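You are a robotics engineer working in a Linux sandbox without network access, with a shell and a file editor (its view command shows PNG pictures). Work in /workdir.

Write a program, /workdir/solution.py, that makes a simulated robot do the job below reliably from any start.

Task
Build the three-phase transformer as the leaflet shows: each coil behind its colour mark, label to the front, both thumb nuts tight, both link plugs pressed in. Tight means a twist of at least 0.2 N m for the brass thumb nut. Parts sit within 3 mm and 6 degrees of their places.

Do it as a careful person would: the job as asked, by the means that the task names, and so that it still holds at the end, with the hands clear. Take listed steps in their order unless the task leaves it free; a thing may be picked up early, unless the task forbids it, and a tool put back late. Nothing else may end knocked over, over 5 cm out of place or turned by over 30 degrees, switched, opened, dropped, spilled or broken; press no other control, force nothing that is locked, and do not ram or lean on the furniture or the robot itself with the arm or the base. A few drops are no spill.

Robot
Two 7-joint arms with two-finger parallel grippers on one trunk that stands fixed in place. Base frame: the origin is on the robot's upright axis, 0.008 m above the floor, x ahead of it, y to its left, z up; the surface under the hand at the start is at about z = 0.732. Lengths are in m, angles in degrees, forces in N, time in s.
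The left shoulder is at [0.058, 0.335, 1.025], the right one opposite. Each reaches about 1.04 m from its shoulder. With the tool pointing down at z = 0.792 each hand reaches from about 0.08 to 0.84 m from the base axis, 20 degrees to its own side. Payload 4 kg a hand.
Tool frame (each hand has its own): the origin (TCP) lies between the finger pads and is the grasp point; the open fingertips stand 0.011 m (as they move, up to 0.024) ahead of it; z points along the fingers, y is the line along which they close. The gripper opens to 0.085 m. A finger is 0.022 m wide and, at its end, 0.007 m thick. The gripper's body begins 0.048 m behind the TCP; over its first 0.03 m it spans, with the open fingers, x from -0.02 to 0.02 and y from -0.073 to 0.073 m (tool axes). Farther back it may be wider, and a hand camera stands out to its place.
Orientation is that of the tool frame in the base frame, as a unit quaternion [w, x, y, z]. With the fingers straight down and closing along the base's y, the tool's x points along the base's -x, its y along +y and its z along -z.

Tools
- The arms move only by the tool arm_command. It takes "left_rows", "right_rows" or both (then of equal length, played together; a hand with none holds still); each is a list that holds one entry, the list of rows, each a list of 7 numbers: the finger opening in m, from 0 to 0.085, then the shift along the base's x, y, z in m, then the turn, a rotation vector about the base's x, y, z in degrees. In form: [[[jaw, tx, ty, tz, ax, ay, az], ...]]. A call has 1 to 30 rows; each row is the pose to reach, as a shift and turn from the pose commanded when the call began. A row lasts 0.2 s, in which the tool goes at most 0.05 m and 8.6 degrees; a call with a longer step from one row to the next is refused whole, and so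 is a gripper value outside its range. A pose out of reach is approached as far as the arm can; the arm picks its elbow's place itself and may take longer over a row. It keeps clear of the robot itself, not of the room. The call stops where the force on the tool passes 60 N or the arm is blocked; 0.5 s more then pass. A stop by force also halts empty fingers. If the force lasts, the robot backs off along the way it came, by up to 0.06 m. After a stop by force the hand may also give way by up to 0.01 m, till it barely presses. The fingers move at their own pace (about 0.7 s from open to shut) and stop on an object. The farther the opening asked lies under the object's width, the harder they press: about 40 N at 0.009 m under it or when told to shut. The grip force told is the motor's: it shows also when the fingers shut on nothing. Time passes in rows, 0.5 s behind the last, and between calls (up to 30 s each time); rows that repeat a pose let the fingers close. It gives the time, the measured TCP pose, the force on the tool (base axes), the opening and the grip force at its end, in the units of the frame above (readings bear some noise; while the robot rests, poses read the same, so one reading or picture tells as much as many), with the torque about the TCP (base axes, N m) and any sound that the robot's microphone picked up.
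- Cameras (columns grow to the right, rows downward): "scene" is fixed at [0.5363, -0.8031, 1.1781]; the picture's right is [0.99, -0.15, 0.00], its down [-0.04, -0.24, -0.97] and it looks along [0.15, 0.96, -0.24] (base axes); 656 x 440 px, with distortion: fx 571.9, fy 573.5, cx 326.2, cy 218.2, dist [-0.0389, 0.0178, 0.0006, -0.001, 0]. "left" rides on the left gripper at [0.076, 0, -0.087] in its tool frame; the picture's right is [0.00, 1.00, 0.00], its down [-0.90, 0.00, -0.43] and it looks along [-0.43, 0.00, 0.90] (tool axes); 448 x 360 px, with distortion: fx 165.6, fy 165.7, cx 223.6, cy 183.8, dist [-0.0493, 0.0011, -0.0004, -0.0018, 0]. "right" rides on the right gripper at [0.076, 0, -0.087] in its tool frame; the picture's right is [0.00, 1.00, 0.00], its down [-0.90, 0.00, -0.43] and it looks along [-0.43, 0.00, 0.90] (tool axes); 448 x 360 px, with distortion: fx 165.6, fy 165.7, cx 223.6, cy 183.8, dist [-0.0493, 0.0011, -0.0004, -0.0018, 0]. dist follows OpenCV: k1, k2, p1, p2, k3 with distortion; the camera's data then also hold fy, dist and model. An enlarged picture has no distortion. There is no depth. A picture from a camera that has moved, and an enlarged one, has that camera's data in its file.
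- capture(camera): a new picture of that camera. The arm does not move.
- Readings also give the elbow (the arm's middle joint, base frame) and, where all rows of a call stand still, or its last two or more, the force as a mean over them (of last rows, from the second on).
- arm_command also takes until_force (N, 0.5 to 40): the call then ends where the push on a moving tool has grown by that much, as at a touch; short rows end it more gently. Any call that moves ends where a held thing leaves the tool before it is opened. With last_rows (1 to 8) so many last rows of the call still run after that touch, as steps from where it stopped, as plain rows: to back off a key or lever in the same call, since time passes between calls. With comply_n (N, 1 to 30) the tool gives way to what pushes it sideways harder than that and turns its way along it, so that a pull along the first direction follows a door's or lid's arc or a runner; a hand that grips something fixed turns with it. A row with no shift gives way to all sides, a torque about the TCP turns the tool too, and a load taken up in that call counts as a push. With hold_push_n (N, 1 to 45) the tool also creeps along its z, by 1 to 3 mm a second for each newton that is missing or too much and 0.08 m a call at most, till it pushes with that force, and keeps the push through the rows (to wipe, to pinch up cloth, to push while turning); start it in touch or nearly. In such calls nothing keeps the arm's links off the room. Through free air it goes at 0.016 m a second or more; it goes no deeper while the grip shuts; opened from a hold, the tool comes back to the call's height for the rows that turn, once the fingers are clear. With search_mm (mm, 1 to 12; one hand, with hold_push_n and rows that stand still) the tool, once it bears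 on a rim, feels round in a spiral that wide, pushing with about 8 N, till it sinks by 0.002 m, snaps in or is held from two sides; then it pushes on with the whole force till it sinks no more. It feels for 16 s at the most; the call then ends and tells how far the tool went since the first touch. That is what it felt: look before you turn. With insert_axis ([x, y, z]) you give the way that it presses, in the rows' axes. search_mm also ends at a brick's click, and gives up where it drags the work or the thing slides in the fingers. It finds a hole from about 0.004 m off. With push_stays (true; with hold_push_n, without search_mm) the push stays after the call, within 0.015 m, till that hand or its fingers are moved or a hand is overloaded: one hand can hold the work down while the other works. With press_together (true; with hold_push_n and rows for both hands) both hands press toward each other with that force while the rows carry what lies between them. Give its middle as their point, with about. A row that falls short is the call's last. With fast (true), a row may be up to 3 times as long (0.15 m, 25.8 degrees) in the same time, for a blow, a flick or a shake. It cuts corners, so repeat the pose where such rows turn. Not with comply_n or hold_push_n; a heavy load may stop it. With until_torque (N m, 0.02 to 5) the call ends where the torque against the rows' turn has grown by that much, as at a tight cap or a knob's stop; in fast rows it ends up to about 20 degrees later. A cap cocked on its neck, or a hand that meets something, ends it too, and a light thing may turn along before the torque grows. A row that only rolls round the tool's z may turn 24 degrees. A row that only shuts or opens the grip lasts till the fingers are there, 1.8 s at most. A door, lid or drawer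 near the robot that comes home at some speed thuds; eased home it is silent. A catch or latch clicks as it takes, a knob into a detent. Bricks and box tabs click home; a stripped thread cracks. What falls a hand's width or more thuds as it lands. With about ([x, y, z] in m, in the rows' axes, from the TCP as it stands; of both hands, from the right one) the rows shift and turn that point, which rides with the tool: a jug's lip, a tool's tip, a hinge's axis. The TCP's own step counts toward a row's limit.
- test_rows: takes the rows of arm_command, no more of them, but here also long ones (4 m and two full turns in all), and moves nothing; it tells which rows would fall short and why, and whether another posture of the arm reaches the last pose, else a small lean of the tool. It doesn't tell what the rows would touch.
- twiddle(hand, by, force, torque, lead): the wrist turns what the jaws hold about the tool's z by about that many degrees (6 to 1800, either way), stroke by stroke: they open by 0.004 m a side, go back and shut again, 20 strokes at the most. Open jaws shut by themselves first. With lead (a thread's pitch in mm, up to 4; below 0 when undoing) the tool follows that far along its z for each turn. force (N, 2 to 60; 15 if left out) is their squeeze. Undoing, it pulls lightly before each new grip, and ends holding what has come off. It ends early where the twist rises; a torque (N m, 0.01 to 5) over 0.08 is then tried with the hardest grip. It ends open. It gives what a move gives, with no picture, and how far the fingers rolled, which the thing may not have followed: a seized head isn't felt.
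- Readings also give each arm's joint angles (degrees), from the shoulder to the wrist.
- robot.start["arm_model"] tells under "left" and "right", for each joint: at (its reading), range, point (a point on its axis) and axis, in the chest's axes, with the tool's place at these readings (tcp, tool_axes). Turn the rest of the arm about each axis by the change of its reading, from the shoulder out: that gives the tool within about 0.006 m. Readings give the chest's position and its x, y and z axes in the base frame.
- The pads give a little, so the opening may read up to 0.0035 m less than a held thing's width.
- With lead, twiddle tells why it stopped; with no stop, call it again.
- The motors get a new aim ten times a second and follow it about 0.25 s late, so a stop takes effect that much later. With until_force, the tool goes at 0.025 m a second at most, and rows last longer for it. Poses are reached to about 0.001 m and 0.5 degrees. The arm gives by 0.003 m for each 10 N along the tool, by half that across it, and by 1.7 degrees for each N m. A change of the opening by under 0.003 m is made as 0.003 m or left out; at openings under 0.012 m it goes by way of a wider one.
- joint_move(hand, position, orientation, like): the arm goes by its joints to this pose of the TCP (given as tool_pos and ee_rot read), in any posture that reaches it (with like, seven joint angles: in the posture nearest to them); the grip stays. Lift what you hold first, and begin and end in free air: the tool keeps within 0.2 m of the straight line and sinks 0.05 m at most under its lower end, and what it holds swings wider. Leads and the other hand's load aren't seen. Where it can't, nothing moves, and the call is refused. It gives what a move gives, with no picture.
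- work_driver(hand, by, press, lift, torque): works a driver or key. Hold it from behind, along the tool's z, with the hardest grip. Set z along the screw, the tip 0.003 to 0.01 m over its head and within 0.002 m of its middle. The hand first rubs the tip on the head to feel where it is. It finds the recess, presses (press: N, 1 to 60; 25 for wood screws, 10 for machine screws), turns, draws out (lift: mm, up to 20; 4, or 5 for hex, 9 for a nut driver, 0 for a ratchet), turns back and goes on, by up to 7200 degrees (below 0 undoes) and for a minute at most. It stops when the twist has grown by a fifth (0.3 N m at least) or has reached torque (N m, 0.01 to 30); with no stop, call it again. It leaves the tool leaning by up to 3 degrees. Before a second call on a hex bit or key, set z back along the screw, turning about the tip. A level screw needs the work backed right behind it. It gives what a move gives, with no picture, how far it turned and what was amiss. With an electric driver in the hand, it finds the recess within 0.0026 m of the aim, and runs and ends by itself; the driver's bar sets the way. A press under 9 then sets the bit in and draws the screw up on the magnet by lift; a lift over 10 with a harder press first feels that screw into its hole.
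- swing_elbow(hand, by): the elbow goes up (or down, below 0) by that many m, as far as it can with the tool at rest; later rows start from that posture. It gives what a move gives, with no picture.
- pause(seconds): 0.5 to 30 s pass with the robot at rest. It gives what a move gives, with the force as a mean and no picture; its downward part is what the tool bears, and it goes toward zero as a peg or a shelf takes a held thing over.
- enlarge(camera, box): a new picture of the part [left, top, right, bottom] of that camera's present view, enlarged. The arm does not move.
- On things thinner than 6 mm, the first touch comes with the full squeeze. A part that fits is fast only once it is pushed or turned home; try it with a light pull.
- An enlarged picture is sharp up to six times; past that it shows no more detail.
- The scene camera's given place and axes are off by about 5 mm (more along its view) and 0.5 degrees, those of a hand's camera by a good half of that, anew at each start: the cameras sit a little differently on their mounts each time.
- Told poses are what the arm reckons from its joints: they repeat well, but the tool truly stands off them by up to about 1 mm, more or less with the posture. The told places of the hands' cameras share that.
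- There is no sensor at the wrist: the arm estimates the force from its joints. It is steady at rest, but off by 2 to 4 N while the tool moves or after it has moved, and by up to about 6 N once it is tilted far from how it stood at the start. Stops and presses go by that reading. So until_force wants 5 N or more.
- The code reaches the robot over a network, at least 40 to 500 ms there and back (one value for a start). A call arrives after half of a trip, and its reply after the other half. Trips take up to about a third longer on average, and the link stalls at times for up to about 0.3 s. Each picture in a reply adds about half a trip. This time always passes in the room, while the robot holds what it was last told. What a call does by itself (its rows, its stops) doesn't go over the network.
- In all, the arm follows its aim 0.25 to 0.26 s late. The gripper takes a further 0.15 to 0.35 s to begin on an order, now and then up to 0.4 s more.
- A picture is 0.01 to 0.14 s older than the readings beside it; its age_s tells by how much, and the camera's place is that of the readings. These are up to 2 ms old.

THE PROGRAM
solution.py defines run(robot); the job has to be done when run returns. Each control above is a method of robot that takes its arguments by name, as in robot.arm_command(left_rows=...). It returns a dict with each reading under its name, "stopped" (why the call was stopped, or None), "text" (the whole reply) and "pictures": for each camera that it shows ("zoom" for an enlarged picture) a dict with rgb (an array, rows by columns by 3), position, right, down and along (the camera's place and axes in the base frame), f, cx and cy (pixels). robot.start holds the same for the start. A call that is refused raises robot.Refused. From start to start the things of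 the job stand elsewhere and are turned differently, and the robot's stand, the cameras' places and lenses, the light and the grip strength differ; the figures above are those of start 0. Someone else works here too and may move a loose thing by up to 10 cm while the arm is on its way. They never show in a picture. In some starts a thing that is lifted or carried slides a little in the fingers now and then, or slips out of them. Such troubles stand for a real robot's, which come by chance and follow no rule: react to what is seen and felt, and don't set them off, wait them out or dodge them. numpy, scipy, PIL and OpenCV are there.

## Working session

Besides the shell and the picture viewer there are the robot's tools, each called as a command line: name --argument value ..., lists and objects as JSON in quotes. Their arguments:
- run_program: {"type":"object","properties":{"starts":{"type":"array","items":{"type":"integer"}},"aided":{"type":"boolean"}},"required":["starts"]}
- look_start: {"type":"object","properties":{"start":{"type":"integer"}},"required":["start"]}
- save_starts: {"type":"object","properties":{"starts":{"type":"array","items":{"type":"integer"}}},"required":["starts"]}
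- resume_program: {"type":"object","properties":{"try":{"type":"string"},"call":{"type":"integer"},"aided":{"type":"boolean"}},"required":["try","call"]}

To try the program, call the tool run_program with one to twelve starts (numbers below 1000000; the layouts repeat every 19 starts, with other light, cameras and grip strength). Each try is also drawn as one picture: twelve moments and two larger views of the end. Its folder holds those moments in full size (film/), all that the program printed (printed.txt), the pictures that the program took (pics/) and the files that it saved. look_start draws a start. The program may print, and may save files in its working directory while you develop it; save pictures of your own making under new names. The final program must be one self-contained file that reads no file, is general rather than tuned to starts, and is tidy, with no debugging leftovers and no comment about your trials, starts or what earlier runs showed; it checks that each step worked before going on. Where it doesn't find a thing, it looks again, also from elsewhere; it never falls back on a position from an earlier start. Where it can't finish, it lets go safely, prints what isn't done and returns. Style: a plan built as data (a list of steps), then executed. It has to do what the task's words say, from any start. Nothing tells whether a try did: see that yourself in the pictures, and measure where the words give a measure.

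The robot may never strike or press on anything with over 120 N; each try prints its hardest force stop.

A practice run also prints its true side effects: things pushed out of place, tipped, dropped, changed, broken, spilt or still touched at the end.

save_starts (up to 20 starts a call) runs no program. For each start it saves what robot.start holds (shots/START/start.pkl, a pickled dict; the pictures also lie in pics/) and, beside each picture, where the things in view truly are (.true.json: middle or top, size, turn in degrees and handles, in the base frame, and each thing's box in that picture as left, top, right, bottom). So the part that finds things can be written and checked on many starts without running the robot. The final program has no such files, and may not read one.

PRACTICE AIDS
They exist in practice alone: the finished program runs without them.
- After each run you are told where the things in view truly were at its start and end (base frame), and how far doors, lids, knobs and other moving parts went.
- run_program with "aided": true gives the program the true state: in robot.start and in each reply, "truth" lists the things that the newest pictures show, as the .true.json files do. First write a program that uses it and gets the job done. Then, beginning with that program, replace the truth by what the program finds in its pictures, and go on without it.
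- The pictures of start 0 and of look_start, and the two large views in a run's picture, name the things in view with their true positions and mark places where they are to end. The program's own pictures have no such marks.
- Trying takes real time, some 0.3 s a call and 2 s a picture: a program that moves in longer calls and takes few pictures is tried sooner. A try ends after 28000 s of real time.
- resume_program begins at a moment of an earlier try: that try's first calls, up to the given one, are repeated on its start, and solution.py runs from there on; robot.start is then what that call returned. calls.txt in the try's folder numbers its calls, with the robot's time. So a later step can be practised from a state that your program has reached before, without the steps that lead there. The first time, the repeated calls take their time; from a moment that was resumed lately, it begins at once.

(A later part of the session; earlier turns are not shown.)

View /workdir/tmp/sheet0.png

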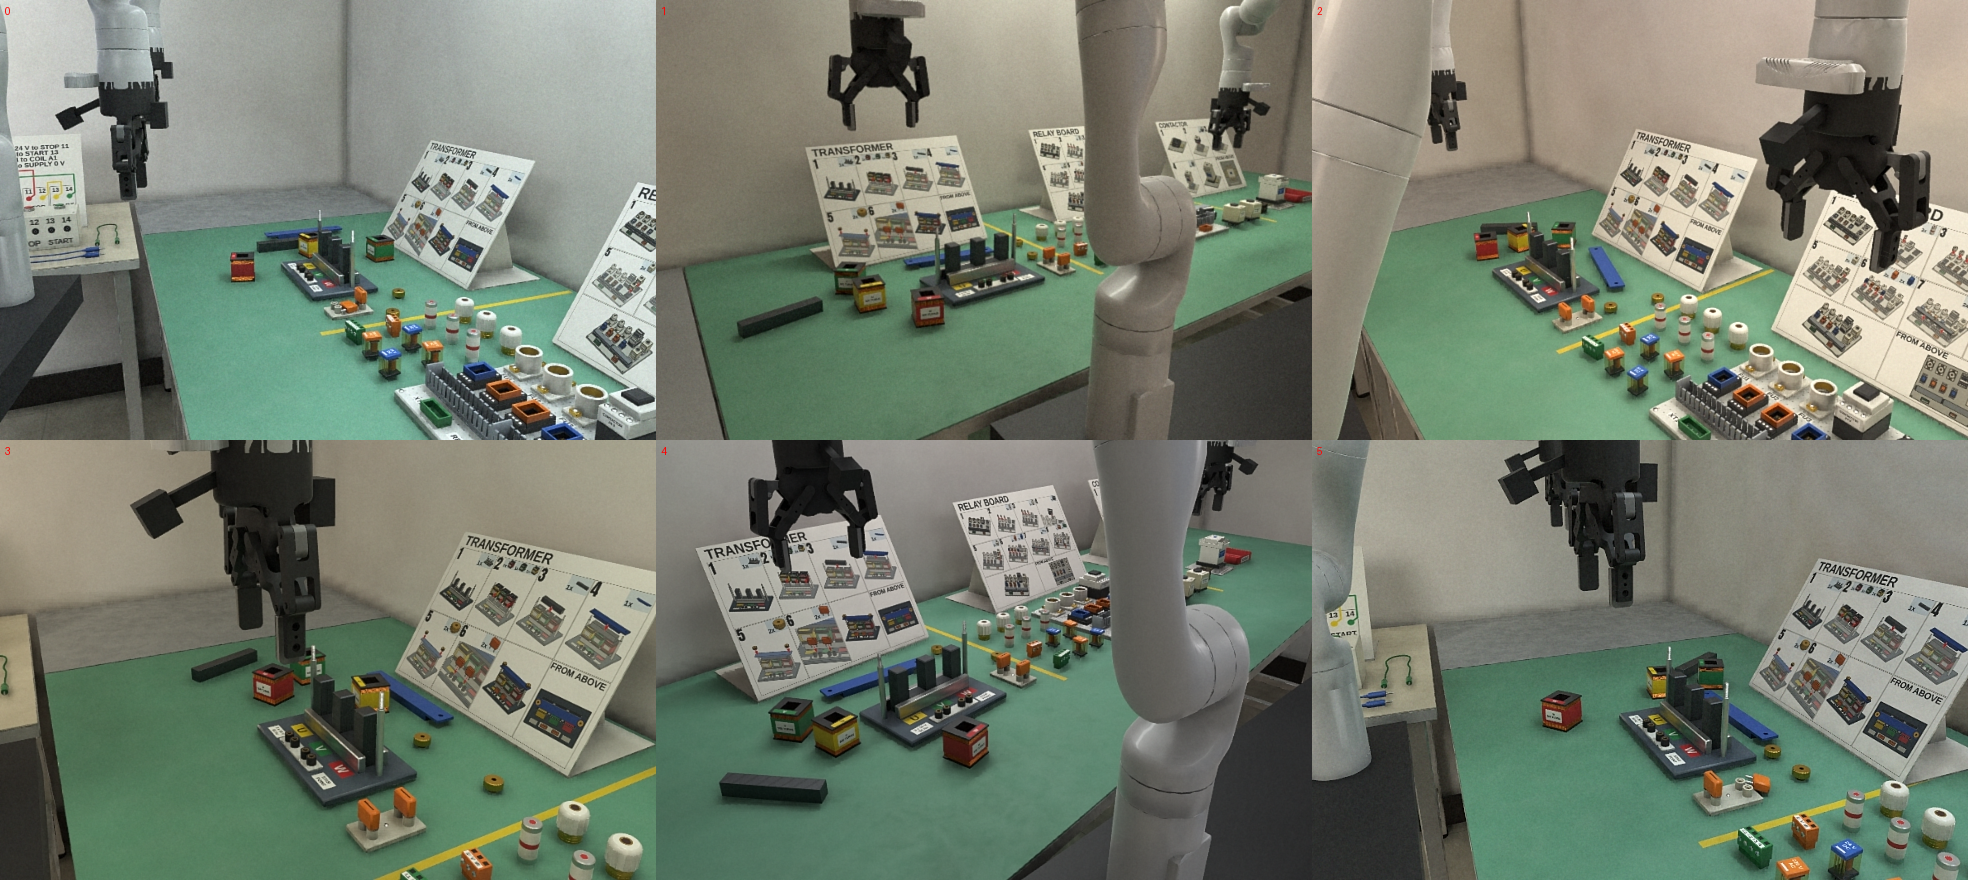

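View /workdir/tmp/sheet1.png

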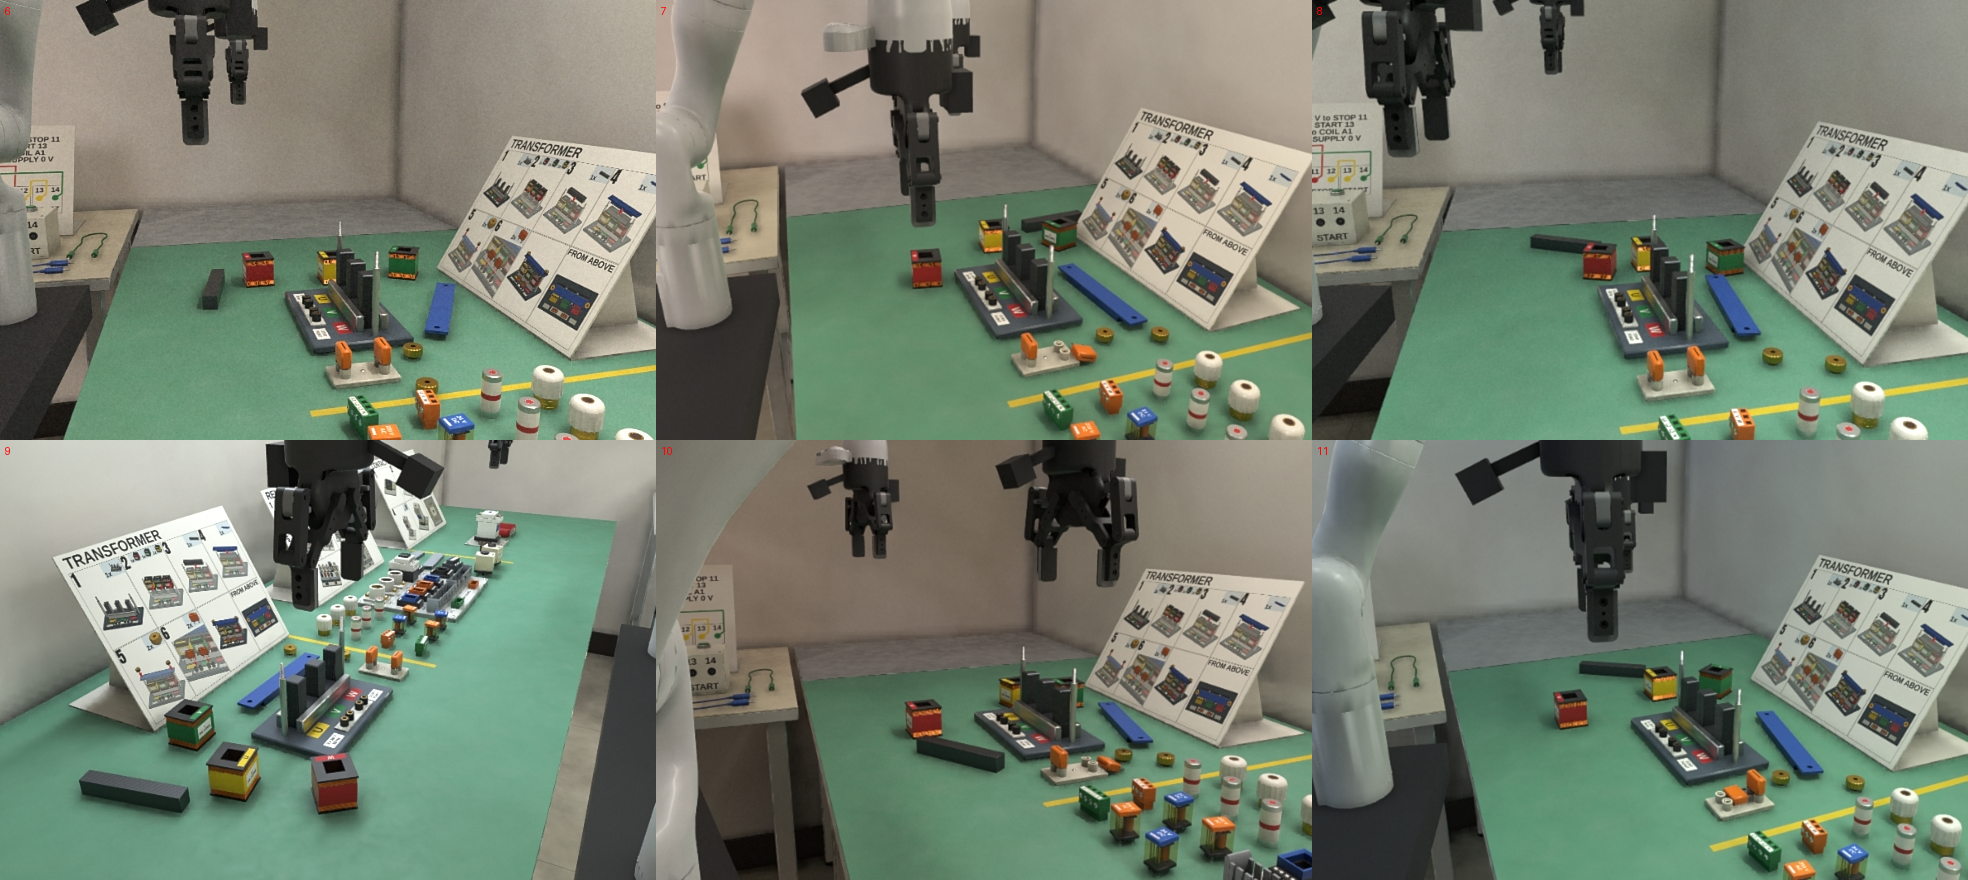

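View /workdir/tmp/sheet2.png

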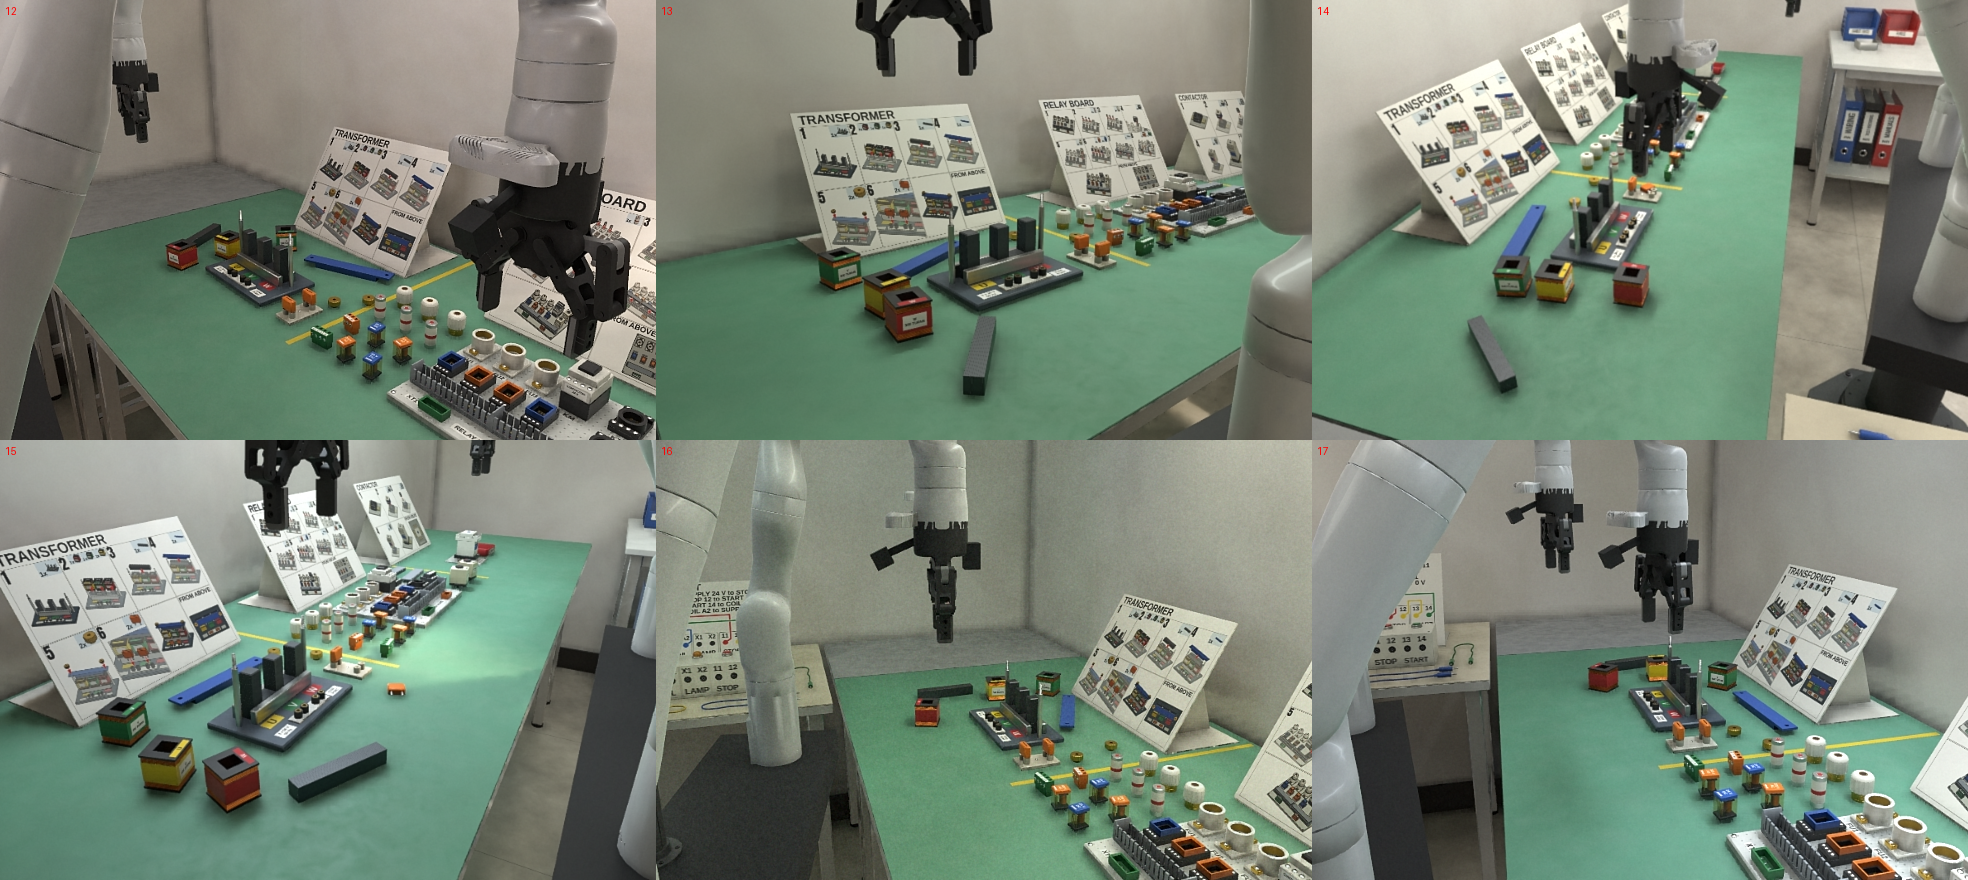

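```bash
cd /workdir; cat shots/3/pics/000_scene.true.json | python3 -m json.tool --compact | tr '{' '\n' | head -30
```

```text
"time_s":0.0,"things":[
"name":"yellow coil","centre":[0.68,0.32,0.766],"size":[0.052,0.052,0.052],"yaw":-101.0,"tilt":0,"foot_top_z":[0.74,0.792],"box":[351,233,391,273]},
"name":"green coil","centre":[0.639,0.484,0.766],"size":[0.052,0.052,0.052],"yaw":3.0,"tilt":0,"foot_top_z":[0.74,0.792],"box":[290,207,326,246]},
"name":"red coil","centre":[0.549,0.434,0.766],"size":[0.052,0.052,0.052],"yaw":-65.0,"tilt":0,"foot_top_z":[0.74,0.792],"box":[252,223,295,266]},
"name":"iron yoke","centre":[0.512,0.597,0.752],"size":[0.148,0.024,0.024],"yaw":-158.0,"tilt":0,"foot_top_z":[0.74,0.764],"box":[191,207,257,242]},
"name":"clamp bar","centre":[0.752,0.317,0.748],"size":[0.22,0.033,0.015],"yaw":-90.0,"tilt":0,"foot_top_z":[0.74,0.755],"box":[366,230,454,284]},
"name":"brass thumb nut","centre":[0.685,0.175,0.748],"size":[0.026,0.026,0.016],"yaw":-46.0,"tilt":0,"foot_top_z":[0.74,0.756],"box":[413,292,431,308]},
"name":"link plug","centre":[0.505,0.029,0.767],"size":[0.031,0.013,0.035],"yaw":-89.0,"tilt":0,"foot_top_z":[0.749,0.784],"box":[358,358,380,391]},
"name":"brass thumb nut","centre":[0.7,0.037,0.748],"size":[0.026,0.026,0.016],"yaw":-115.0,"tilt":0,"foot_top_z":[0.74,0.756],"box":[483,334,504,353]},
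"name":"link plug","centre":[0.555,0.03,0.767],"size":[0.031,0.013,0.035],"yaw":-89.0,"tilt":0,"foot_top_z":[0.749,0.784],"box":[393,347,416,378]},
"name":"green terminal block","centre":[0.497,-0.084,0.755],"size":[0.041,0.018,0.03],"yaw":-83.0,"tilt":0,"foot_top_z":[0.74,0.77],"box":[399,427,436,446]},
"name":"orange plug-in relay","centre":[0.498,-0.15,0.761],"size":[0.021,0.027,0.041],"yaw":-95.0,"tilt":0,"foot_top_z":[0.74,0.781]},
"name":"orange terminal block","centre":[0.569,-0.083,0.755],"size":[0.03,0.018,0.03],"yaw":-96.0,"tilt":0,"foot_top_z":[0.74,0.77],"box":[460,407,492,446]},
"name":"blue plug-in relay","centre":[0.499,-0.214,0.761],"size":[0.021,0.027,0.041],"yaw":-81.0,"tilt":0,"foot_top_z":[0.74,0.781]},
"name":"blue plug-in relay","centre":[0.57,-0.149,0.761],"size":[0.021,0.027,0.041],"yaw":-84.0,"tilt":0,"foot_top_z":[0.74,0.781],"box":[517,440,535,446]},
"name":"transformer base","centre":[0.552,0.215,0.808],"size":[0.23,0.144,0.135],"yaw":-89.0,"tilt":0,"foot_top_z":[0.74,0.875],"box":[257,205,417,367]},
"name":"fuse cartridge","centre":[0.642,-0.084,0.765],"size":[0.021,0.021,0.05],"yaw":-89.0,"tilt":0,"foot_top_z":[0.74,0.79],"box":[517,377,542,425]}]}
```

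```bash
cd /workdir; cat > xlib.py <<'E'
import numpy as np, pickle, time, os
from scipy.spatial.transform import Rotation as Rot, Slerp
from PIL import Image
def q2R(q): return Rot.from_quat([q[1],q[2],q[3],q[0]]).as_matrix()
def R2q(R):
    x,y,z,w=Rot.from_matrix(R).as_quat(); return [w,x,y,z]
def Rz(a): return Rot.from_euler('z',a,degrees=True).as_matrix()
def Ry(a): return Rot.from_euler('y',a,degrees=True).as_matrix()
def Rx(a): return Rot.from_euler('x',a,degrees=True).as_matrix()
DOWN=np.diag([-1.,1,-1])
class H:
    def __init__(s,robot,side):
        s.r=robot; s.side=side; s.last=robot.start; s.jaw=0.085; s.n=0
        s.p=np.array(s.last[side+'_tool_pos']); s.R=q2R(s.last[side+'_ee_rot'])
    def sync(s):
        s.p=np.array(s.last[s.side+'_tool_pos']); s.R=q2R(s.last[s.side+'_ee_rot'])
    def go(s,p=None,R=None,jaw=None,step=0.04,ang=8,hold=0,**kw):
        p=s.p if p is None else np.array(p,float); R=s.R if R is None else R
        if jaw is not None: s.jaw=jaw
        rv=Rot.from_matrix(R@s.R.T).as_rotvec(degrees=True); d=p-s.p
        n=int(max(1,np.ceil(np.linalg.norm(d)/step),np.ceil(np.linalg.norm(rv)/ang)))
        k=0
        while k<n:
            m=min(30-hold,n-k)
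            rows=[[s.jaw,*(d*(i+1)/n),*(rv*(i+1)/n)] for i in range(m)]
            k+=m
            if k==n: rows+= [rows[-1]]*hold
            s.last=s.r.arm_command(**{s.side+'_rows':[[list(map(float,r)) for r in rows]]},**kw)
            if s.last['stopped']:
                print('STOPPED',s.last['stopped']); s.sync(); return s.last
        s.p=p;s.R=R
        return s.last
    def show(s,tag=''):
        l=s.last;k=s.side
        print(tag,'t',l['time'],'cmd',np.round(s.p,4),'pos',l[k+'_tool_pos'],'rerr',np.round(Rot.from_matrix(q2R(l[k+'_ee_rot'])@s.R.T).as_rotvec(degrees=True),2),'F',l[k+'_contact_force'],'M',l[k+'_moment'],'w',l[k+'_grip_width'],l[k+'_grip_force'],'J',l[k+'_joint angles'])
    def save(s,name,r,key):
        pic=r['pictures'][key]
        pickle.dump({k:v for k,v in r.items() if k!='pictures'}|{'pic':pic},open(name+'.pkl','wb'))
        Image.fromarray(pic['rgb']).save(name+'.png'); return pic
    def cap(s,name,cam=None):
        cam=cam or s.side
        return s.save(name,s.r.capture(camera=cam),cam)
    def zoom(s,name,box,cam=None):
        return s.save(name,s.r.enlarge(camera=cam or s.side,box=[int(b) for b in box]),'zoom')
def proj(pic,P):
    d=np.atleast_2d(P)-pic['position']; z=d@pic['along']; x=d@pic['right']/z; y=d@pic['down']/z
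    if pic.get('dist') is not None:
        k1,k2,p1,p2,k3=pic['dist']; r2=x*x+y*y; g=1+k1*r2+k2*r2*r2
        x,y=x*g+2*p1*x*y+p2*(r2+2*x*x),y*g+p1*(r2+2*y*y)+2*p2*x*y
    return np.c_[pic['cx']+pic['f']*x,pic['cy']+pic.get('fy',pic['f'])*y]
E
cat xlib.py > solution.py; cat >> solution.py <<'E'
def run(robot):
    print(os.getcwd(), robot.start.keys())
    T={t['name']:t for t in robot.start['truth']}
    L=H(robot,'left')
    p=L.zoom('leaf',[125,95,360,260],'scene'); print({k:(v if k!='rgb' else v.shape) for k,v in p.items()})
    L.zoom('leaf1',[135,110,245,185],'scene');L.zoom('leaf2',[230,100,340,175],'scene')
    L.zoom('leaf3',[150,178,260,253],'scene');L.zoom('leaf4',[240,165,350,240],'scene')
    b=np.array([0.584,0.248,0.737]); yaw=5
    t=time.time()
    r=L.go(b+[0.0,0,0.30],Rz(yaw)@Ry(25)@DOWN); L.show(); print(r['text'],r.keys(), r['pictures'].keys(),time.time()-t)
    L.cap('top')
    p=L.zoom('topz',[0,0,448,360]); print({k:(v if k!='rgb' else v.shape) for k,v in p.items()})
    p=L.zoom('topz2',[160,130,290,260]); print({k:(v if k!='rgb' else v.shape) for k,v in p.items()})
    L.go(b+[0.05,0,0.19],Rz(yaw)@DOWN); L.show()
    L.cap('c1')
    p=L.zoom('c1z',[130,50,320,200]); print({k:(v if k!='rgb' else v.shape) for k,v in p.items()})
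    L.go(b+[0.12,0,0.24],Rz(yaw)@Ry(-40)@DOWN); L.show()
    L.cap('c2')
    L.zoom('c2z',[100,30,350,230])
    print(time.time()-t)
E
```

```text
(no output)
```

run_program --starts '[13]' --aided true

```text
start 13: the program ran to its end; ended at 13 s after 15 calls; force stops 0; side effects: none; picture: runs/003_start13/film.png
truly, at the start (base frame, m): yellow coil middle [0.587, 0.461, 0.763], turned -79.0 degrees; green coil middle [0.726, 0.49, 0.763], turned -77.0 degrees; red coil middle [0.508, 0.463, 0.763], turned -93.0 degrees; iron yoke middle [0.389, 0.419, 0.749], turned -38.0 degrees; clamp bar middle [0.726, 0.331, 0.745], turned -63.0 degrees; brass thumb nut middle [0.758, 0.108, 0.745], turned -107.0 degrees; link plug middle [0.551, 0.06, 0.764], turned -85.0 degrees; brass thumb nut middle [0.678, 0.01, 0.745], turned -81.0 degrees; link plug middle [0.601, 0.064, 0.764], turned -85.0 degrees; blue plug-in relay middle [0.563, -0.183, 0.758], turned -77.0 degrees; orange plug-in relay middle [0.635, -0.177, 0.758], turned -95.0 degrees; transformer base middle [0.584, 0.248, 0.805], turned -85.0 degrees; orange plug-in relay middle [0.557, -0.119, 0.758], turned -91.0 degrees; fuse cartridge middle [0.707, -0.17, 0.762], turned -85.0 degrees
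truly, at the end (base frame, m): yellow coil middle [0.587, 0.461, 0.763], turned -79.0 degrees; green coil middle [0.726, 0.49, 0.763], turned -77.0 degrees; red coil middle [0.508, 0.463, 0.763], turned -93.0 degrees; iron yoke middle [0.389, 0.419, 0.749], turned -38.0 degrees; clamp bar middle [0.726, 0.331, 0.745], turned -63.0 degrees; brass thumb nut middle [0.758, 0.108, 0.745], turned -107.0 degrees; link plug middle [0.551, 0.06, 0.764], turned -85.0 degrees; brass thumb nut middle [0.678, 0.01, 0.745], turned -81.0 degrees; link plug middle [0.601, 0.064, 0.764], turned -85.0 degrees; transformer base middle [0.584, 0.248, 0.805], turned -85.0 degrees; leaflet middle [0.931, 0.28, 0.87], turned -85.0 degrees; fuse cartridge middle [0.696, -0.043, 0.762], turned -85.0 degrees; porcelain fuse cap middle [0.768, -0.032, 0.758], turned -5.0 degrees; blue plug-in relay middle [0.563, -0.183, 0.758], turned -77.0 degrees; orange terminal block middle [0.623, -0.047, 0.752], turned -92.0 degrees; orange plug-in relay middle [0.635, -0.177, 0.758], turned -95.0 degrees
]
left_moment: [-0.18, -0.03, -0.03]
left_grip_width: 0.085
left_grip_force: 0.2
left_joint angles: [16.7, 48.6, 39.2, 41.8, -26.8, 117.8, -175.2]
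left_elbow: [0.367, 0.2449, 1.3001]
left hand out of reach, approached as far as the arm can: row 7 (row 7: joint 6, 7 at its end (1 is at the shoulder); short by 0.035 m and 3.0 degrees)
right_tool_pos: [0.51, -0.4819, 1.0191]
right_ee_rot: [0.0, 0.0, 1.0, 0.0]
right_contact_force: [1.6, -0.3, -0.5]
right_moment: [-0.02, 0.15, 0.0]
right_grip_width: 0.085
right_grip_force: 0.0
right_joint angles: [11.6, 28.8, 49.3, 82.1, -21.9, 79.0, -141.6]
right_elbow: [0.264, -0.296, 1.391]
left joints allow a turn about the tool's z of: [360.0, 0.0]
chest position: [-0.0001, -0.0, 1.0247]
chest axes: [[1.0, -0.0001, 0.0], [0.0001, 1.0, 0.0], [0.0, 0.0, 1.0]] dict_keys(['stopped', 'text', 'time', 'left_tool_pos', 'left_ee_rot', 'left_contact_force', 'left_moment', 'left_grip_width', 'left_grip_force', 'left_joint angles', 'left_elbow', 'left hand out of reach, approached as far as the arm can', 'right_tool_pos', 'right_ee_rot', 'right_contact_force', 'right_moment', 'right_grip_width', 'right_grip_force', 'right_joint angles', 'right_elbow', "left joints allow a turn about the tool's z of", 'chest position', 'chest axes', 'truth', 'pictures']) dict_keys([]) 1.1237807273864746
{'position': array([0.5235, 0.2731, 1.1512]), 'right': array([-0.0703,  0.9975, -0.0042]), 'down': array([0.9953, 0.0705, 0.0661]), 'along': array([ 6.620e-02,  5.000e-04, -9.978e-01]), 'f': 126.9, 'cx': 218.5, 'cy': 183.4, 'age_s': 0.049, 'rgb': (358, 448, 3)}
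{'position': array([0.5235, 0.2731, 1.1512]), 'right': array([-0.0703,  0.9975, -0.0041]), 'down': array([0.9953, 0.0704, 0.0661]), 'along': array([ 6.620e-02,  5.000e-04, -9.978e-01]), 'f': 448.5, 'cx': 219.4, 'cy': 147.6, 'age_s': 0.032, 'rgb': (358, 448, 3)}
 t 8.6 cmd [0.634 0.248 0.927] pos [0.6125, 0.2752, 0.9329] rerr [ 0.6  -3.3  -0.99] F [-0.3, -0.9, 0.4] M [0.11, 0.14, -0.11] w 0.085 0.1 J [38.0, 48.1, 64.7, 78.2, -44.1, 76.7, -157.8]
{'position': array([0.5317, 0.269 , 1.0146]), 'right': array([-0.0695,  0.9976,  0.0061]), 'down': array([0.8738, 0.058 , 0.4829]), 'along': array([ 0.4814,  0.0389, -0.8757]), 'f': 370.3, 'cx': 219.1, 'cy': 318.7, 'age_s': 0.026, 'rgb': (358, 448, 3)}
 t 11.7 cmd [0.704 0.248 0.977] pos [0.6827, 0.2753, 0.9835] rerr [ 1.   -3.18 -0.66] F [-0.1, -0.9, 1.1] M [0.04, -0.01, -0.01] w 0.085 0.0 J [49.3, 33.9, 59.0, 106.3, -69.8, 21.4, -131.2]
7.27985954284668
```

```bash
cd /workdir/runs/003_start13; ls . pics film; head -c 2500 printed.txt; cat calls.txt | cut -c1-200; cd /workdir; cat > mont.py <<'E'
import sys
from PIL import Image
out=sys.argv[1]; cols=int(sys.argv[2]); sc=float(sys.argv[3]); ims=[Image.open(f).convert('RGB') for f in sys.argv[4:]]
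ims=[i.resize((int(i.width*sc),int(i.height*sc)),Image.LANCZOS) for i in ims]
w=max(i.width for i in ims);h=max(i.height for i in ims)
W=Image.new('RGB',(w*cols,h*((len(ims)+cols-1)//cols)))
for k,i in enumerate(ims): W.paste(i,(w*(k%cols),h*(k//cols)))
W.save(out)
E
python3 mont.py tmp/a.png 2 1.2 runs/003_start13/leaf[1-4].png
```

```text
.:
c1.pkl
c1.png
c1z.pkl
c1z.png
c2.pkl
c2.png
c2z.pkl
c2z.png
calls.txt
film
film.png
leaf.pkl
leaf.png
leaf1.pkl
leaf1.png
leaf2.pkl
leaf2.png
leaf3.pkl
leaf3.png
leaf4.pkl
leaf4.png
pics
printed.txt
solution.py
top.pkl
top.png
topz.pkl
topz.png
topz2.pkl
topz2.png

film:
00_0s.png
01_0s.png
02_5s.png
03_5s.png
04_5s.png
05_5s.png
06_12s.png
07_12s.png
08_12s.png
09_12s.png
10_13s.png
11_13s.png

pics:
000_left.json
000_left.png
000_right.json
000_right.png
000_scene.json
000_scene.png
001_zoom.json
001_zoom.png
002_zoom.json
002_zoom.png
003_zoom.json
003_zoom.png
004_zoom.json
004_zoom.png
005_zoom.json
005_zoom.png
008_left.json
008_left.png
009_zoom.json
009_zoom.png
010_zoom.json
010_zoom.png
012_left.json
012_left.png
013_zoom.json
013_zoom.png
016_left.json
016_left.png
017_zoom.json
017_zoom.png
/workdir/runs/003_start13 dict_keys(['stopped', 'text', 'time', 'left_tool_pos', 'left_ee_rot', 'left_contact_force', 'left_moment', 'left_grip_width', 'left_grip_force', 'left_joint angles', 'left_elbow', 'right_tool_pos', 'right_ee_rot', 'right_contact_force', 'right_moment', 'right_grip_width', 'right_grip_force', 'right_joint angles', 'right_elbow', 'chest position', 'chest axes', 'truth', 'pictures', 'arm_model'])
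{'position': array([-0.1082,  0.7204,  1.0863]), 'right': array([-0.5246, -0.8513,  0.    ]), 'down': array([-0.2319,  0.1429, -0.9622]), 'along': array([ 0.8191, -0.5048, -0.2724]), 'f': 1431.6, 'cx': 553.6, 'cy': 331.6, 'age_s': 0.06, 'rgb': (444, 656, 3)}
 t 5.1 cmd [0.584 0.248 1.037] pos [0.5627, 0.2751, 1.0423] rerr [ 0.11 -3.07 -0.88] F [-0.7, -0.3, 0.2] M [-0.18, -0.03, -0.03] w 0.085 0.2 J [16.7, 48.6, 39.2, 41.8, -26.8, 117.8, -175.2]
time: 5.1
left_tool_pos: [0.5627, 0.2751, 1.0423]
left_ee_rot: [-0.19, -0.035, 0.981, -0.008]
left_contact_force: [-0.7, -0.3, 0.2]
left_moment: [-0.18, -0.03, -0.03]
left_grip_width: 0.085
left_grip_force: 0.2
left_joint angles: [16.7, 48.6, 39.2, 41.8, -26.8, 117.8, -175.2]
left_elbow: [0.367, 0.2449, 1.3001]
left hand out of reach, approached as far as the arm can: row 7 (row 7: joint 6, 7 at its end (1 is at the shoulder); short by 0.035 m and 3.0 degrees)
right_tool_pos: [0.51, -0.4819, 1.0191]
right_ee_rot: [0.0, 0.0, 1.0, 0.0]
right_contact_force: [1.6, -0.3, -0.5]
right_moment: [-0.02, 0.15, 0.0]
right_grip_width: 0.085
right_grip_force: 0.0
right_joint angles: [11.6, 28.8, 49.3, 82.1, -21.9, 79.0, -141.6]
right_elbow: [0.264, -0.296, 1.391]
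left joints allow a turn about the tool's z of: [360.0, 0.0]
chest position: [-0.0001, -0.0, 1.0247]
chest axes: [[1.0, -0.0001, 0.0], [0.0001, 1.0, 0.0], [0.0, 0.0, 1.0]] dict_keys(['stopped', 'text', 'time', 'left_tool_pos', 'left_ee_rot', 'left_contact_force', 'left_moment', 'left_grip_width', 'left_grip_force', 'left_joint angles', 'left_elbow', 'left hand out of reach, approached as far as the arm can', 'right_tool_pos', 'right_ee_rot', 'right_contact_force', 'right_moment', 'right_grip_width', 'right_grip_force', 'right_joint angles', 'right_elbow', "left joints allow a turn about the tool's z of", 'chest position', 'chest axes', 'truth', 'pictures']) dict_keys([]) 1.1237807273864746
{'position': array([0.5235, 0.2731, 1.1512]), 'right': array([-0.0703,  0.9975, -0.0042]), 'down': array([0.9953, 0.0705, 0.0661]), 'along': array([ 6.620e-02,  5.000e-01 0.2 s enlarge
2 0.8 s enlarge
3 1.4 s enlarge
4 2.0 s enlarge
5 2.6 s enlarge
6 5.1 s arm_command
7 5.4 s capture
8 6.1 s enlarge
9 6.8 s enlarge
10 8.6 s arm_command
11 8.9 s capture
12 9.4 s enlarge
13 11.7 s arm_command
14 12.0 s capture
15 12.5 s enlarge
```

View /workdir/tmp/a.png

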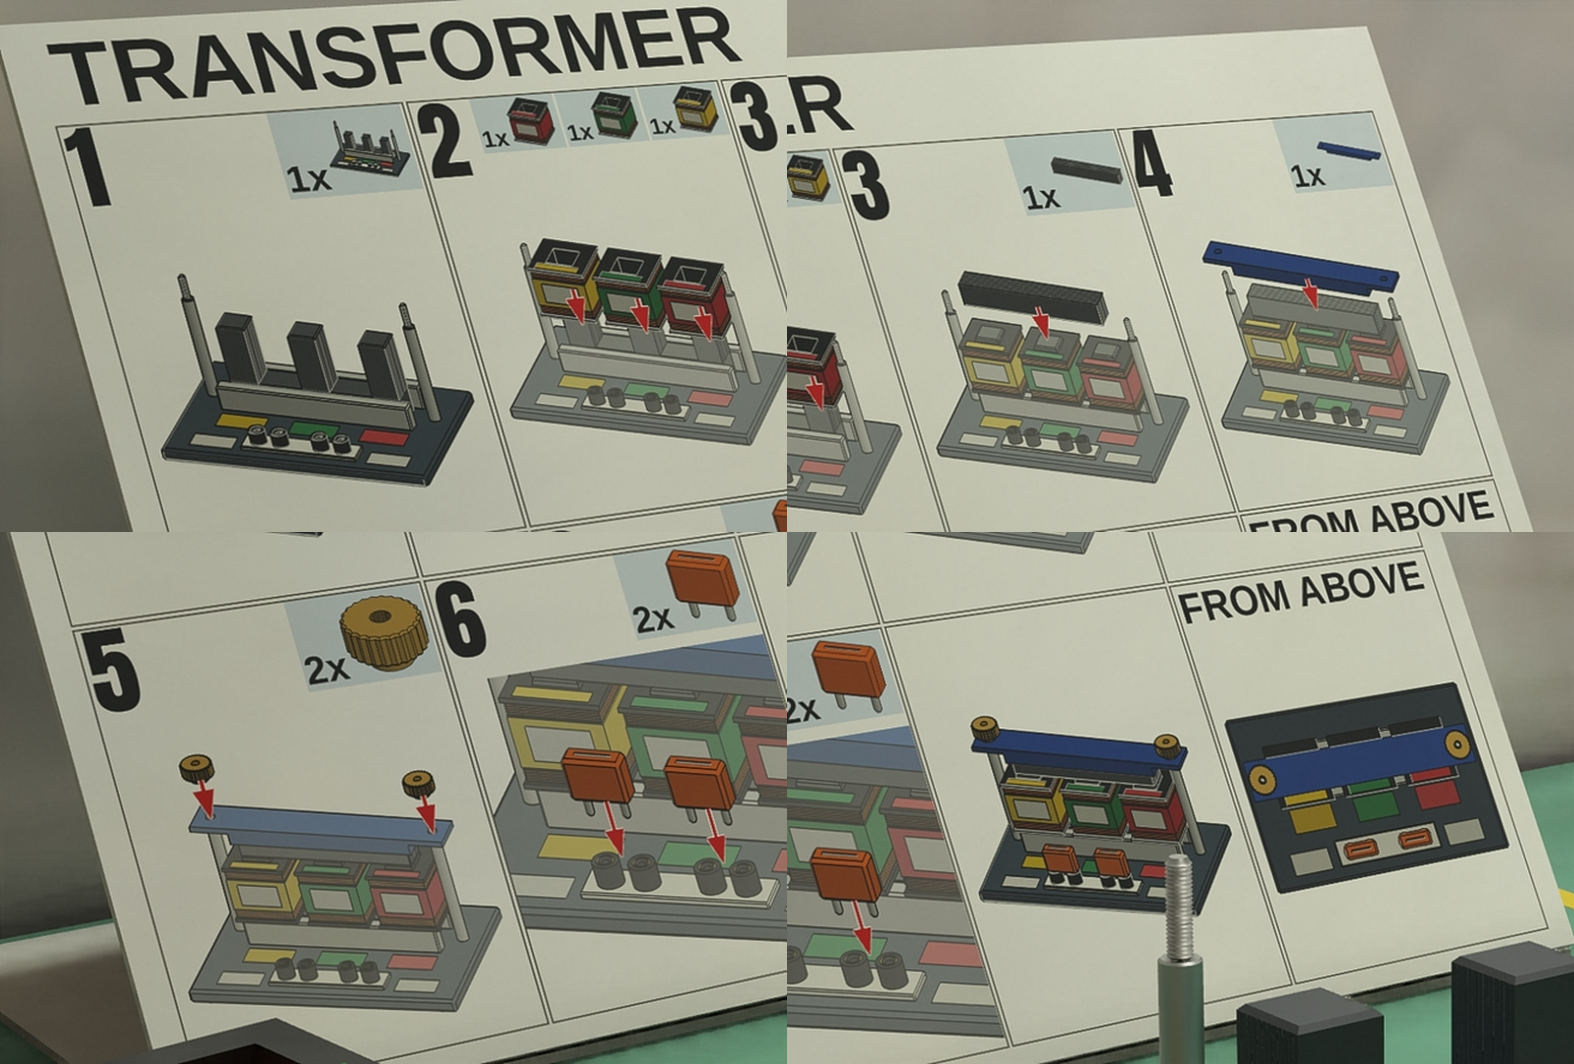

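```bash
cd /workdir; python3 mont.py tmp/a.png 3 1.4 runs/003_start13/{top,topz2,c1,c1z,c2,c2z}.png
```

```text
(no output)
```

View /workdir/tmp/a.png

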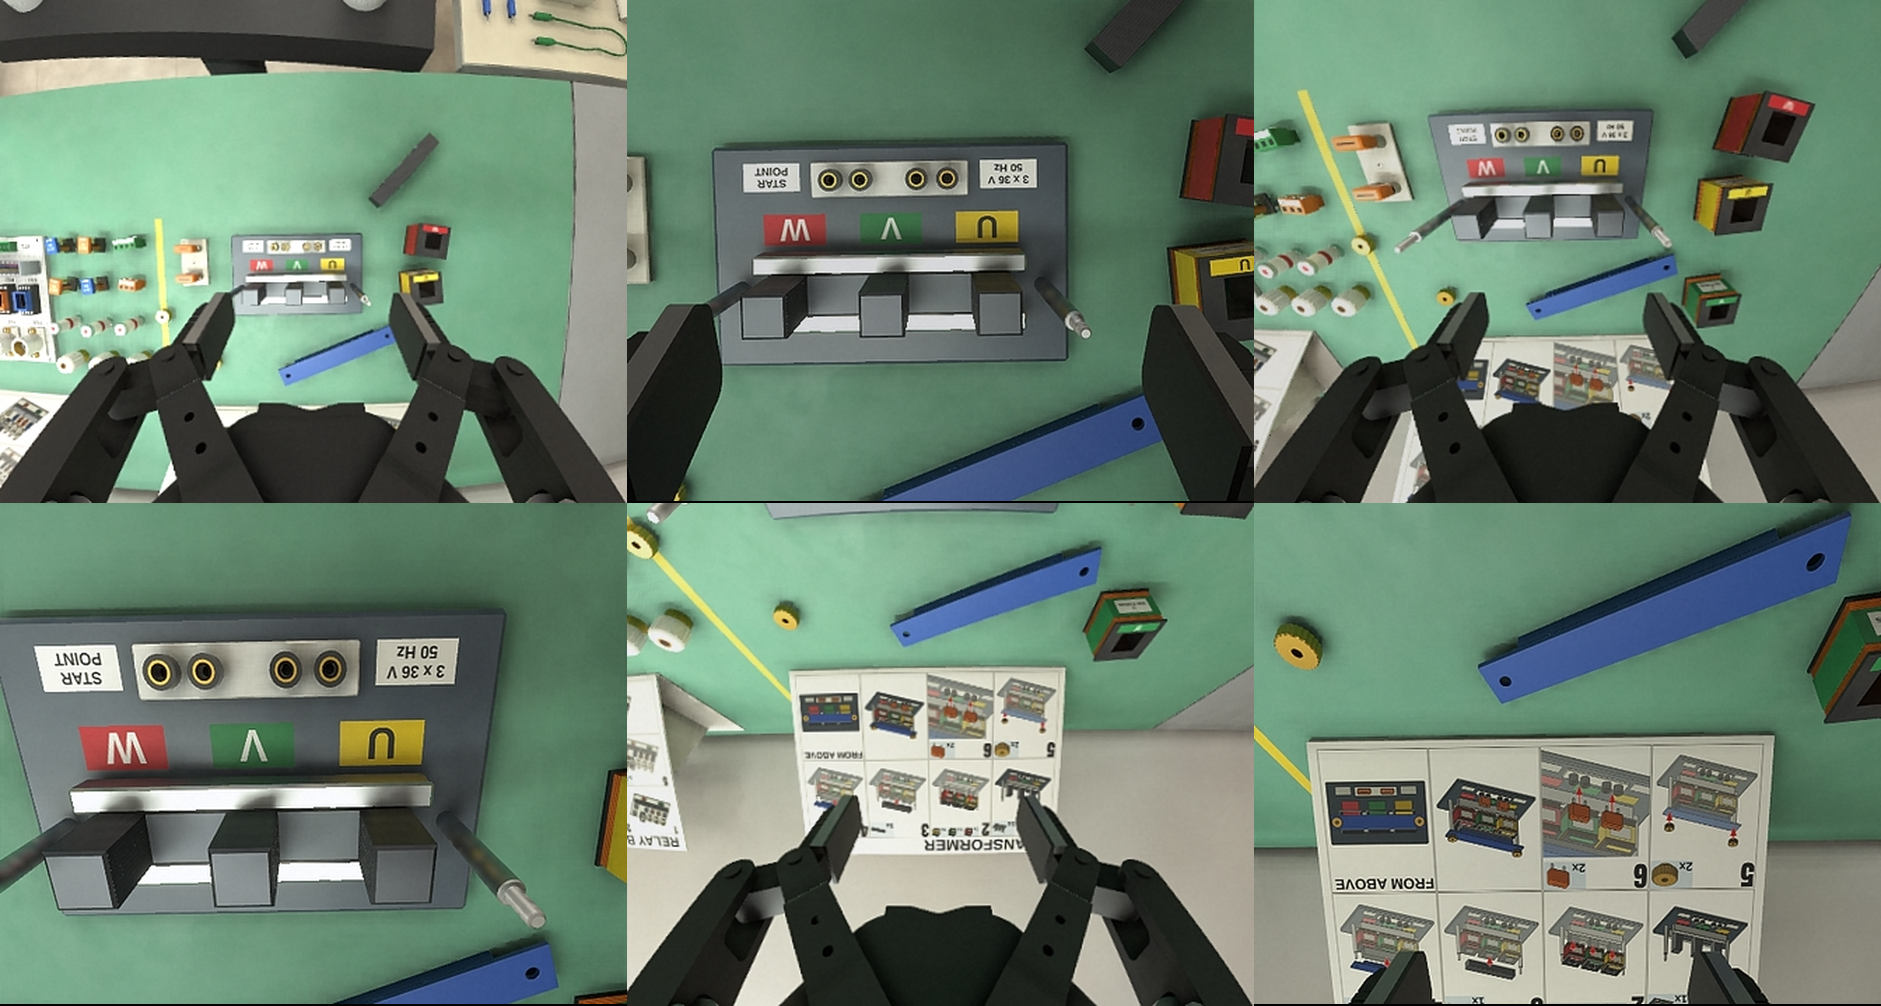

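View /workdir/runs/003_start13/film.png

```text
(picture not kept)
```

```bash
cd /workdir; cat >> xlib.py <<'E'
SH=np.array([0.058,0.335,1.025])
def wrap(a): return (a+180)%360-180
def azim(p): return np.degrees(np.arctan2(p[1]-SH[1],p[0]-SH[0]))
def split(R):
    z=R[:,2]; ax=np.cross([0,0,-1.],z); n=np.linalg.norm(ax)
    lean=ax/n*np.arctan2(n,-z[2]) if n>1e-9 else np.zeros(3)
    x=Rot.from_rotvec(-lean).apply(R[:,0])
    return lean,np.degrees(np.arctan2(x[1],x[0]))
FLIP=np.diag([1.,-1,-1])
def join(lean,yaw): return Rot.from_rotvec(lean).as_matrix()@Rz(yaw)@FLIP
def tool(yaw,pitch=0): return Rz(yaw)@Ry(pitch)@FLIP
class A(H):
    def mv(s,p=None,R=None,jaw=None,step=0.04,ang=8,hold=0,phi=None,**kw):
        s.sync(); p0,R0=s.p,s.R
        p=p0 if p is None else np.array(p,float); R=R0 if R is None else R
        if jaw is not None: s.jaw=jaw
        l0,y0=split(R0); l1,y1=split(R)
        J=s.last[s.side+'_joint angles']
        f0=wrap(y0-azim(p0))
        if hasattr(s,'phi'): f0=s.phi+wrap(f0-s.phi)
        else: f0=-J[6]+wrap(f0+J[6])
        f1=wrap(y1-azim(p))
        if phi is not None: f1=phi+wrap(f1-phi)
        s.phi=f1
        y0=f0+azim(p0); y1=f1+azim(p)
        n=int(max(1,np.ceil(np.linalg.norm(p-p0)/step),np.ceil((abs(y1-y0)+np.degrees(np.linalg.norm(l1-l0)))/ang)))
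        P=[(p0+(p-p0)*t,join(l0+(l1-l0)*t,y0+(y1-y0)*t)) for t in np.arange(1,n+1)/n]
        P+=[P[-1]]*hold
        while P:
            rows=[[s.jaw,*(a-s.p),*Rot.from_matrix(b@s.R.T).as_rotvec(degrees=True)] for a,b in P[:21]]; P=P[21:]
            s.last=s.r.arm_command(**{s.side+'_rows':[[list(map(float,r)) for r in rows]]},**kw); s.sync()
            for k in s.last:
                if 'reach' in k: print(k,s.last[k])
            if s.last['stopped']: print('STOPPED',s.last['stopped']); break
        s.p,s.R=p,R
        return s.last
    def cam(s):
        l=s.last; p=np.array(l[s.side+'_tool_pos']); R=q2R(l[s.side+'_ee_rot']); c=dict(s.r.start['pictures'][s.side])
        R0=q2R(s.r.start[s.side+'_ee_rot']); M=R@R0.T
        c['position']=p+M@(c['position']-s.r.start[s.side+'_tool_pos'])
        for k in ('right','down','along'): c[k]=M@c[k]
        return c
    def zat(s,name,P,r,cam=None):
        c=s.cam() if cam is None else s.r.start['pictures'][cam]
        h,w=c['rgb'].shape[:2]
        uv=proj(c,np.array(P)+r*np.array([c['right'],-c['right'],c['down'],-c['down']]))
        lo=np.clip(uv.min(0),0,[w,h]); hi=np.clip(uv.max(0),0,[w,h])
        return s.zoom(name,[*lo,*hi],cam)
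    def view(s,P,yaw,pitch,d,off=15):
        R=tool(yaw,pitch); ray=R@np.array([-np.sin(np.radians(off)),0,np.cos(np.radians(off))])
        s.mv(np.array(P)-ray*d-R@[0.076,0,-0.087],R); s.show()
E
cat xlib.py > solution.py; cat >> solution.py <<'E'
def run(robot):
    L=A(robot,'left')
    b=np.array([0.584,0.248,0.737]); B=Rz(-85)
    L.zoom('f_open_l',[125,195,200,255]);L.zoom('f_open_r',[250,195,325,255])
    for i,(yaw,pitch,d) in enumerate([(90,0,.26),(0,0,.26),(-90,0,.26),(-160,30,.26),(-130,0,.26)]):
        L.view(b+[0,0,0.05],yaw,pitch,d)
        L.zat(f'b{i}',b+[0,0,0.05],0.125)
        L.zat(f'b{i}s',b+B@[0,-0.045,0.015],0.05)
        L.zat(f'b{i}l',b+B@[-0.08,0.028,0.11],0.04)
        L.zat(f'b{i}r',b+B@[0.08,0.028,0.11],0.04)
    for nm,P,r,vs in [('plug',[0.575,0.062,0.76],0.05,[(-160,0,.15),(-170,40,.17),(-90,20,.17)]),('nut',[0.758,0.108,0.745],0.025,[(-100,0,.15),(-160,40,.17)]),
        ('bar',[0.726,0.331,0.745],0.11,[(-63,0,.26),(27,0,.26)]),('coil',[0.508,0.463,0.77],0.05,[(0,0,.18),(90,30,.19),(160,35,.19)]),('yoke',[0.389,0.419,0.75],0.085,[(50,0,.18),(120,20,.18)])]:
        L.mv(L.p+[0,0,0.96-L.p[2]]); L.mv([P[0]-.03,P[1],0.96],tool(vs[0][0]))
        for i,v in enumerate(vs):
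            L.view(P,*v); L.zat(f'{nm}{i}',P,r)
            if nm=='bar':
                L.zat(f'{nm}{i}a',P+Rz(-63)@[0.09,0,0],0.03); L.zat(f'{nm}{i}b',P-Rz(-63)@[0.09,0,0],0.03)
    L.mv(L.p+[0,0,0.93-L.p[2]])
    c=robot.start['pictures']['scene']; P=np.array([0.5,0.35,0.98]); az=np.degrees(np.arctan2(*(P-c['position'])[1::-1]))
    for yaw,jaws in ((az+90,[0.085]),(az,[0.085,0.06,0.035,0.0])):
        for j in jaws:
            L.mv(P,tool(yaw),jaw=j,hold=4); L.show(); L.zat(f'g{int(yaw-az+.5)}_{int(j*1000)}',P+[0,0,0.07],0.105,'scene')
    L.zoom('f_shut',[186,195,261,255]); L.cap('f_shutall')
E
```

```text
(no output)
```

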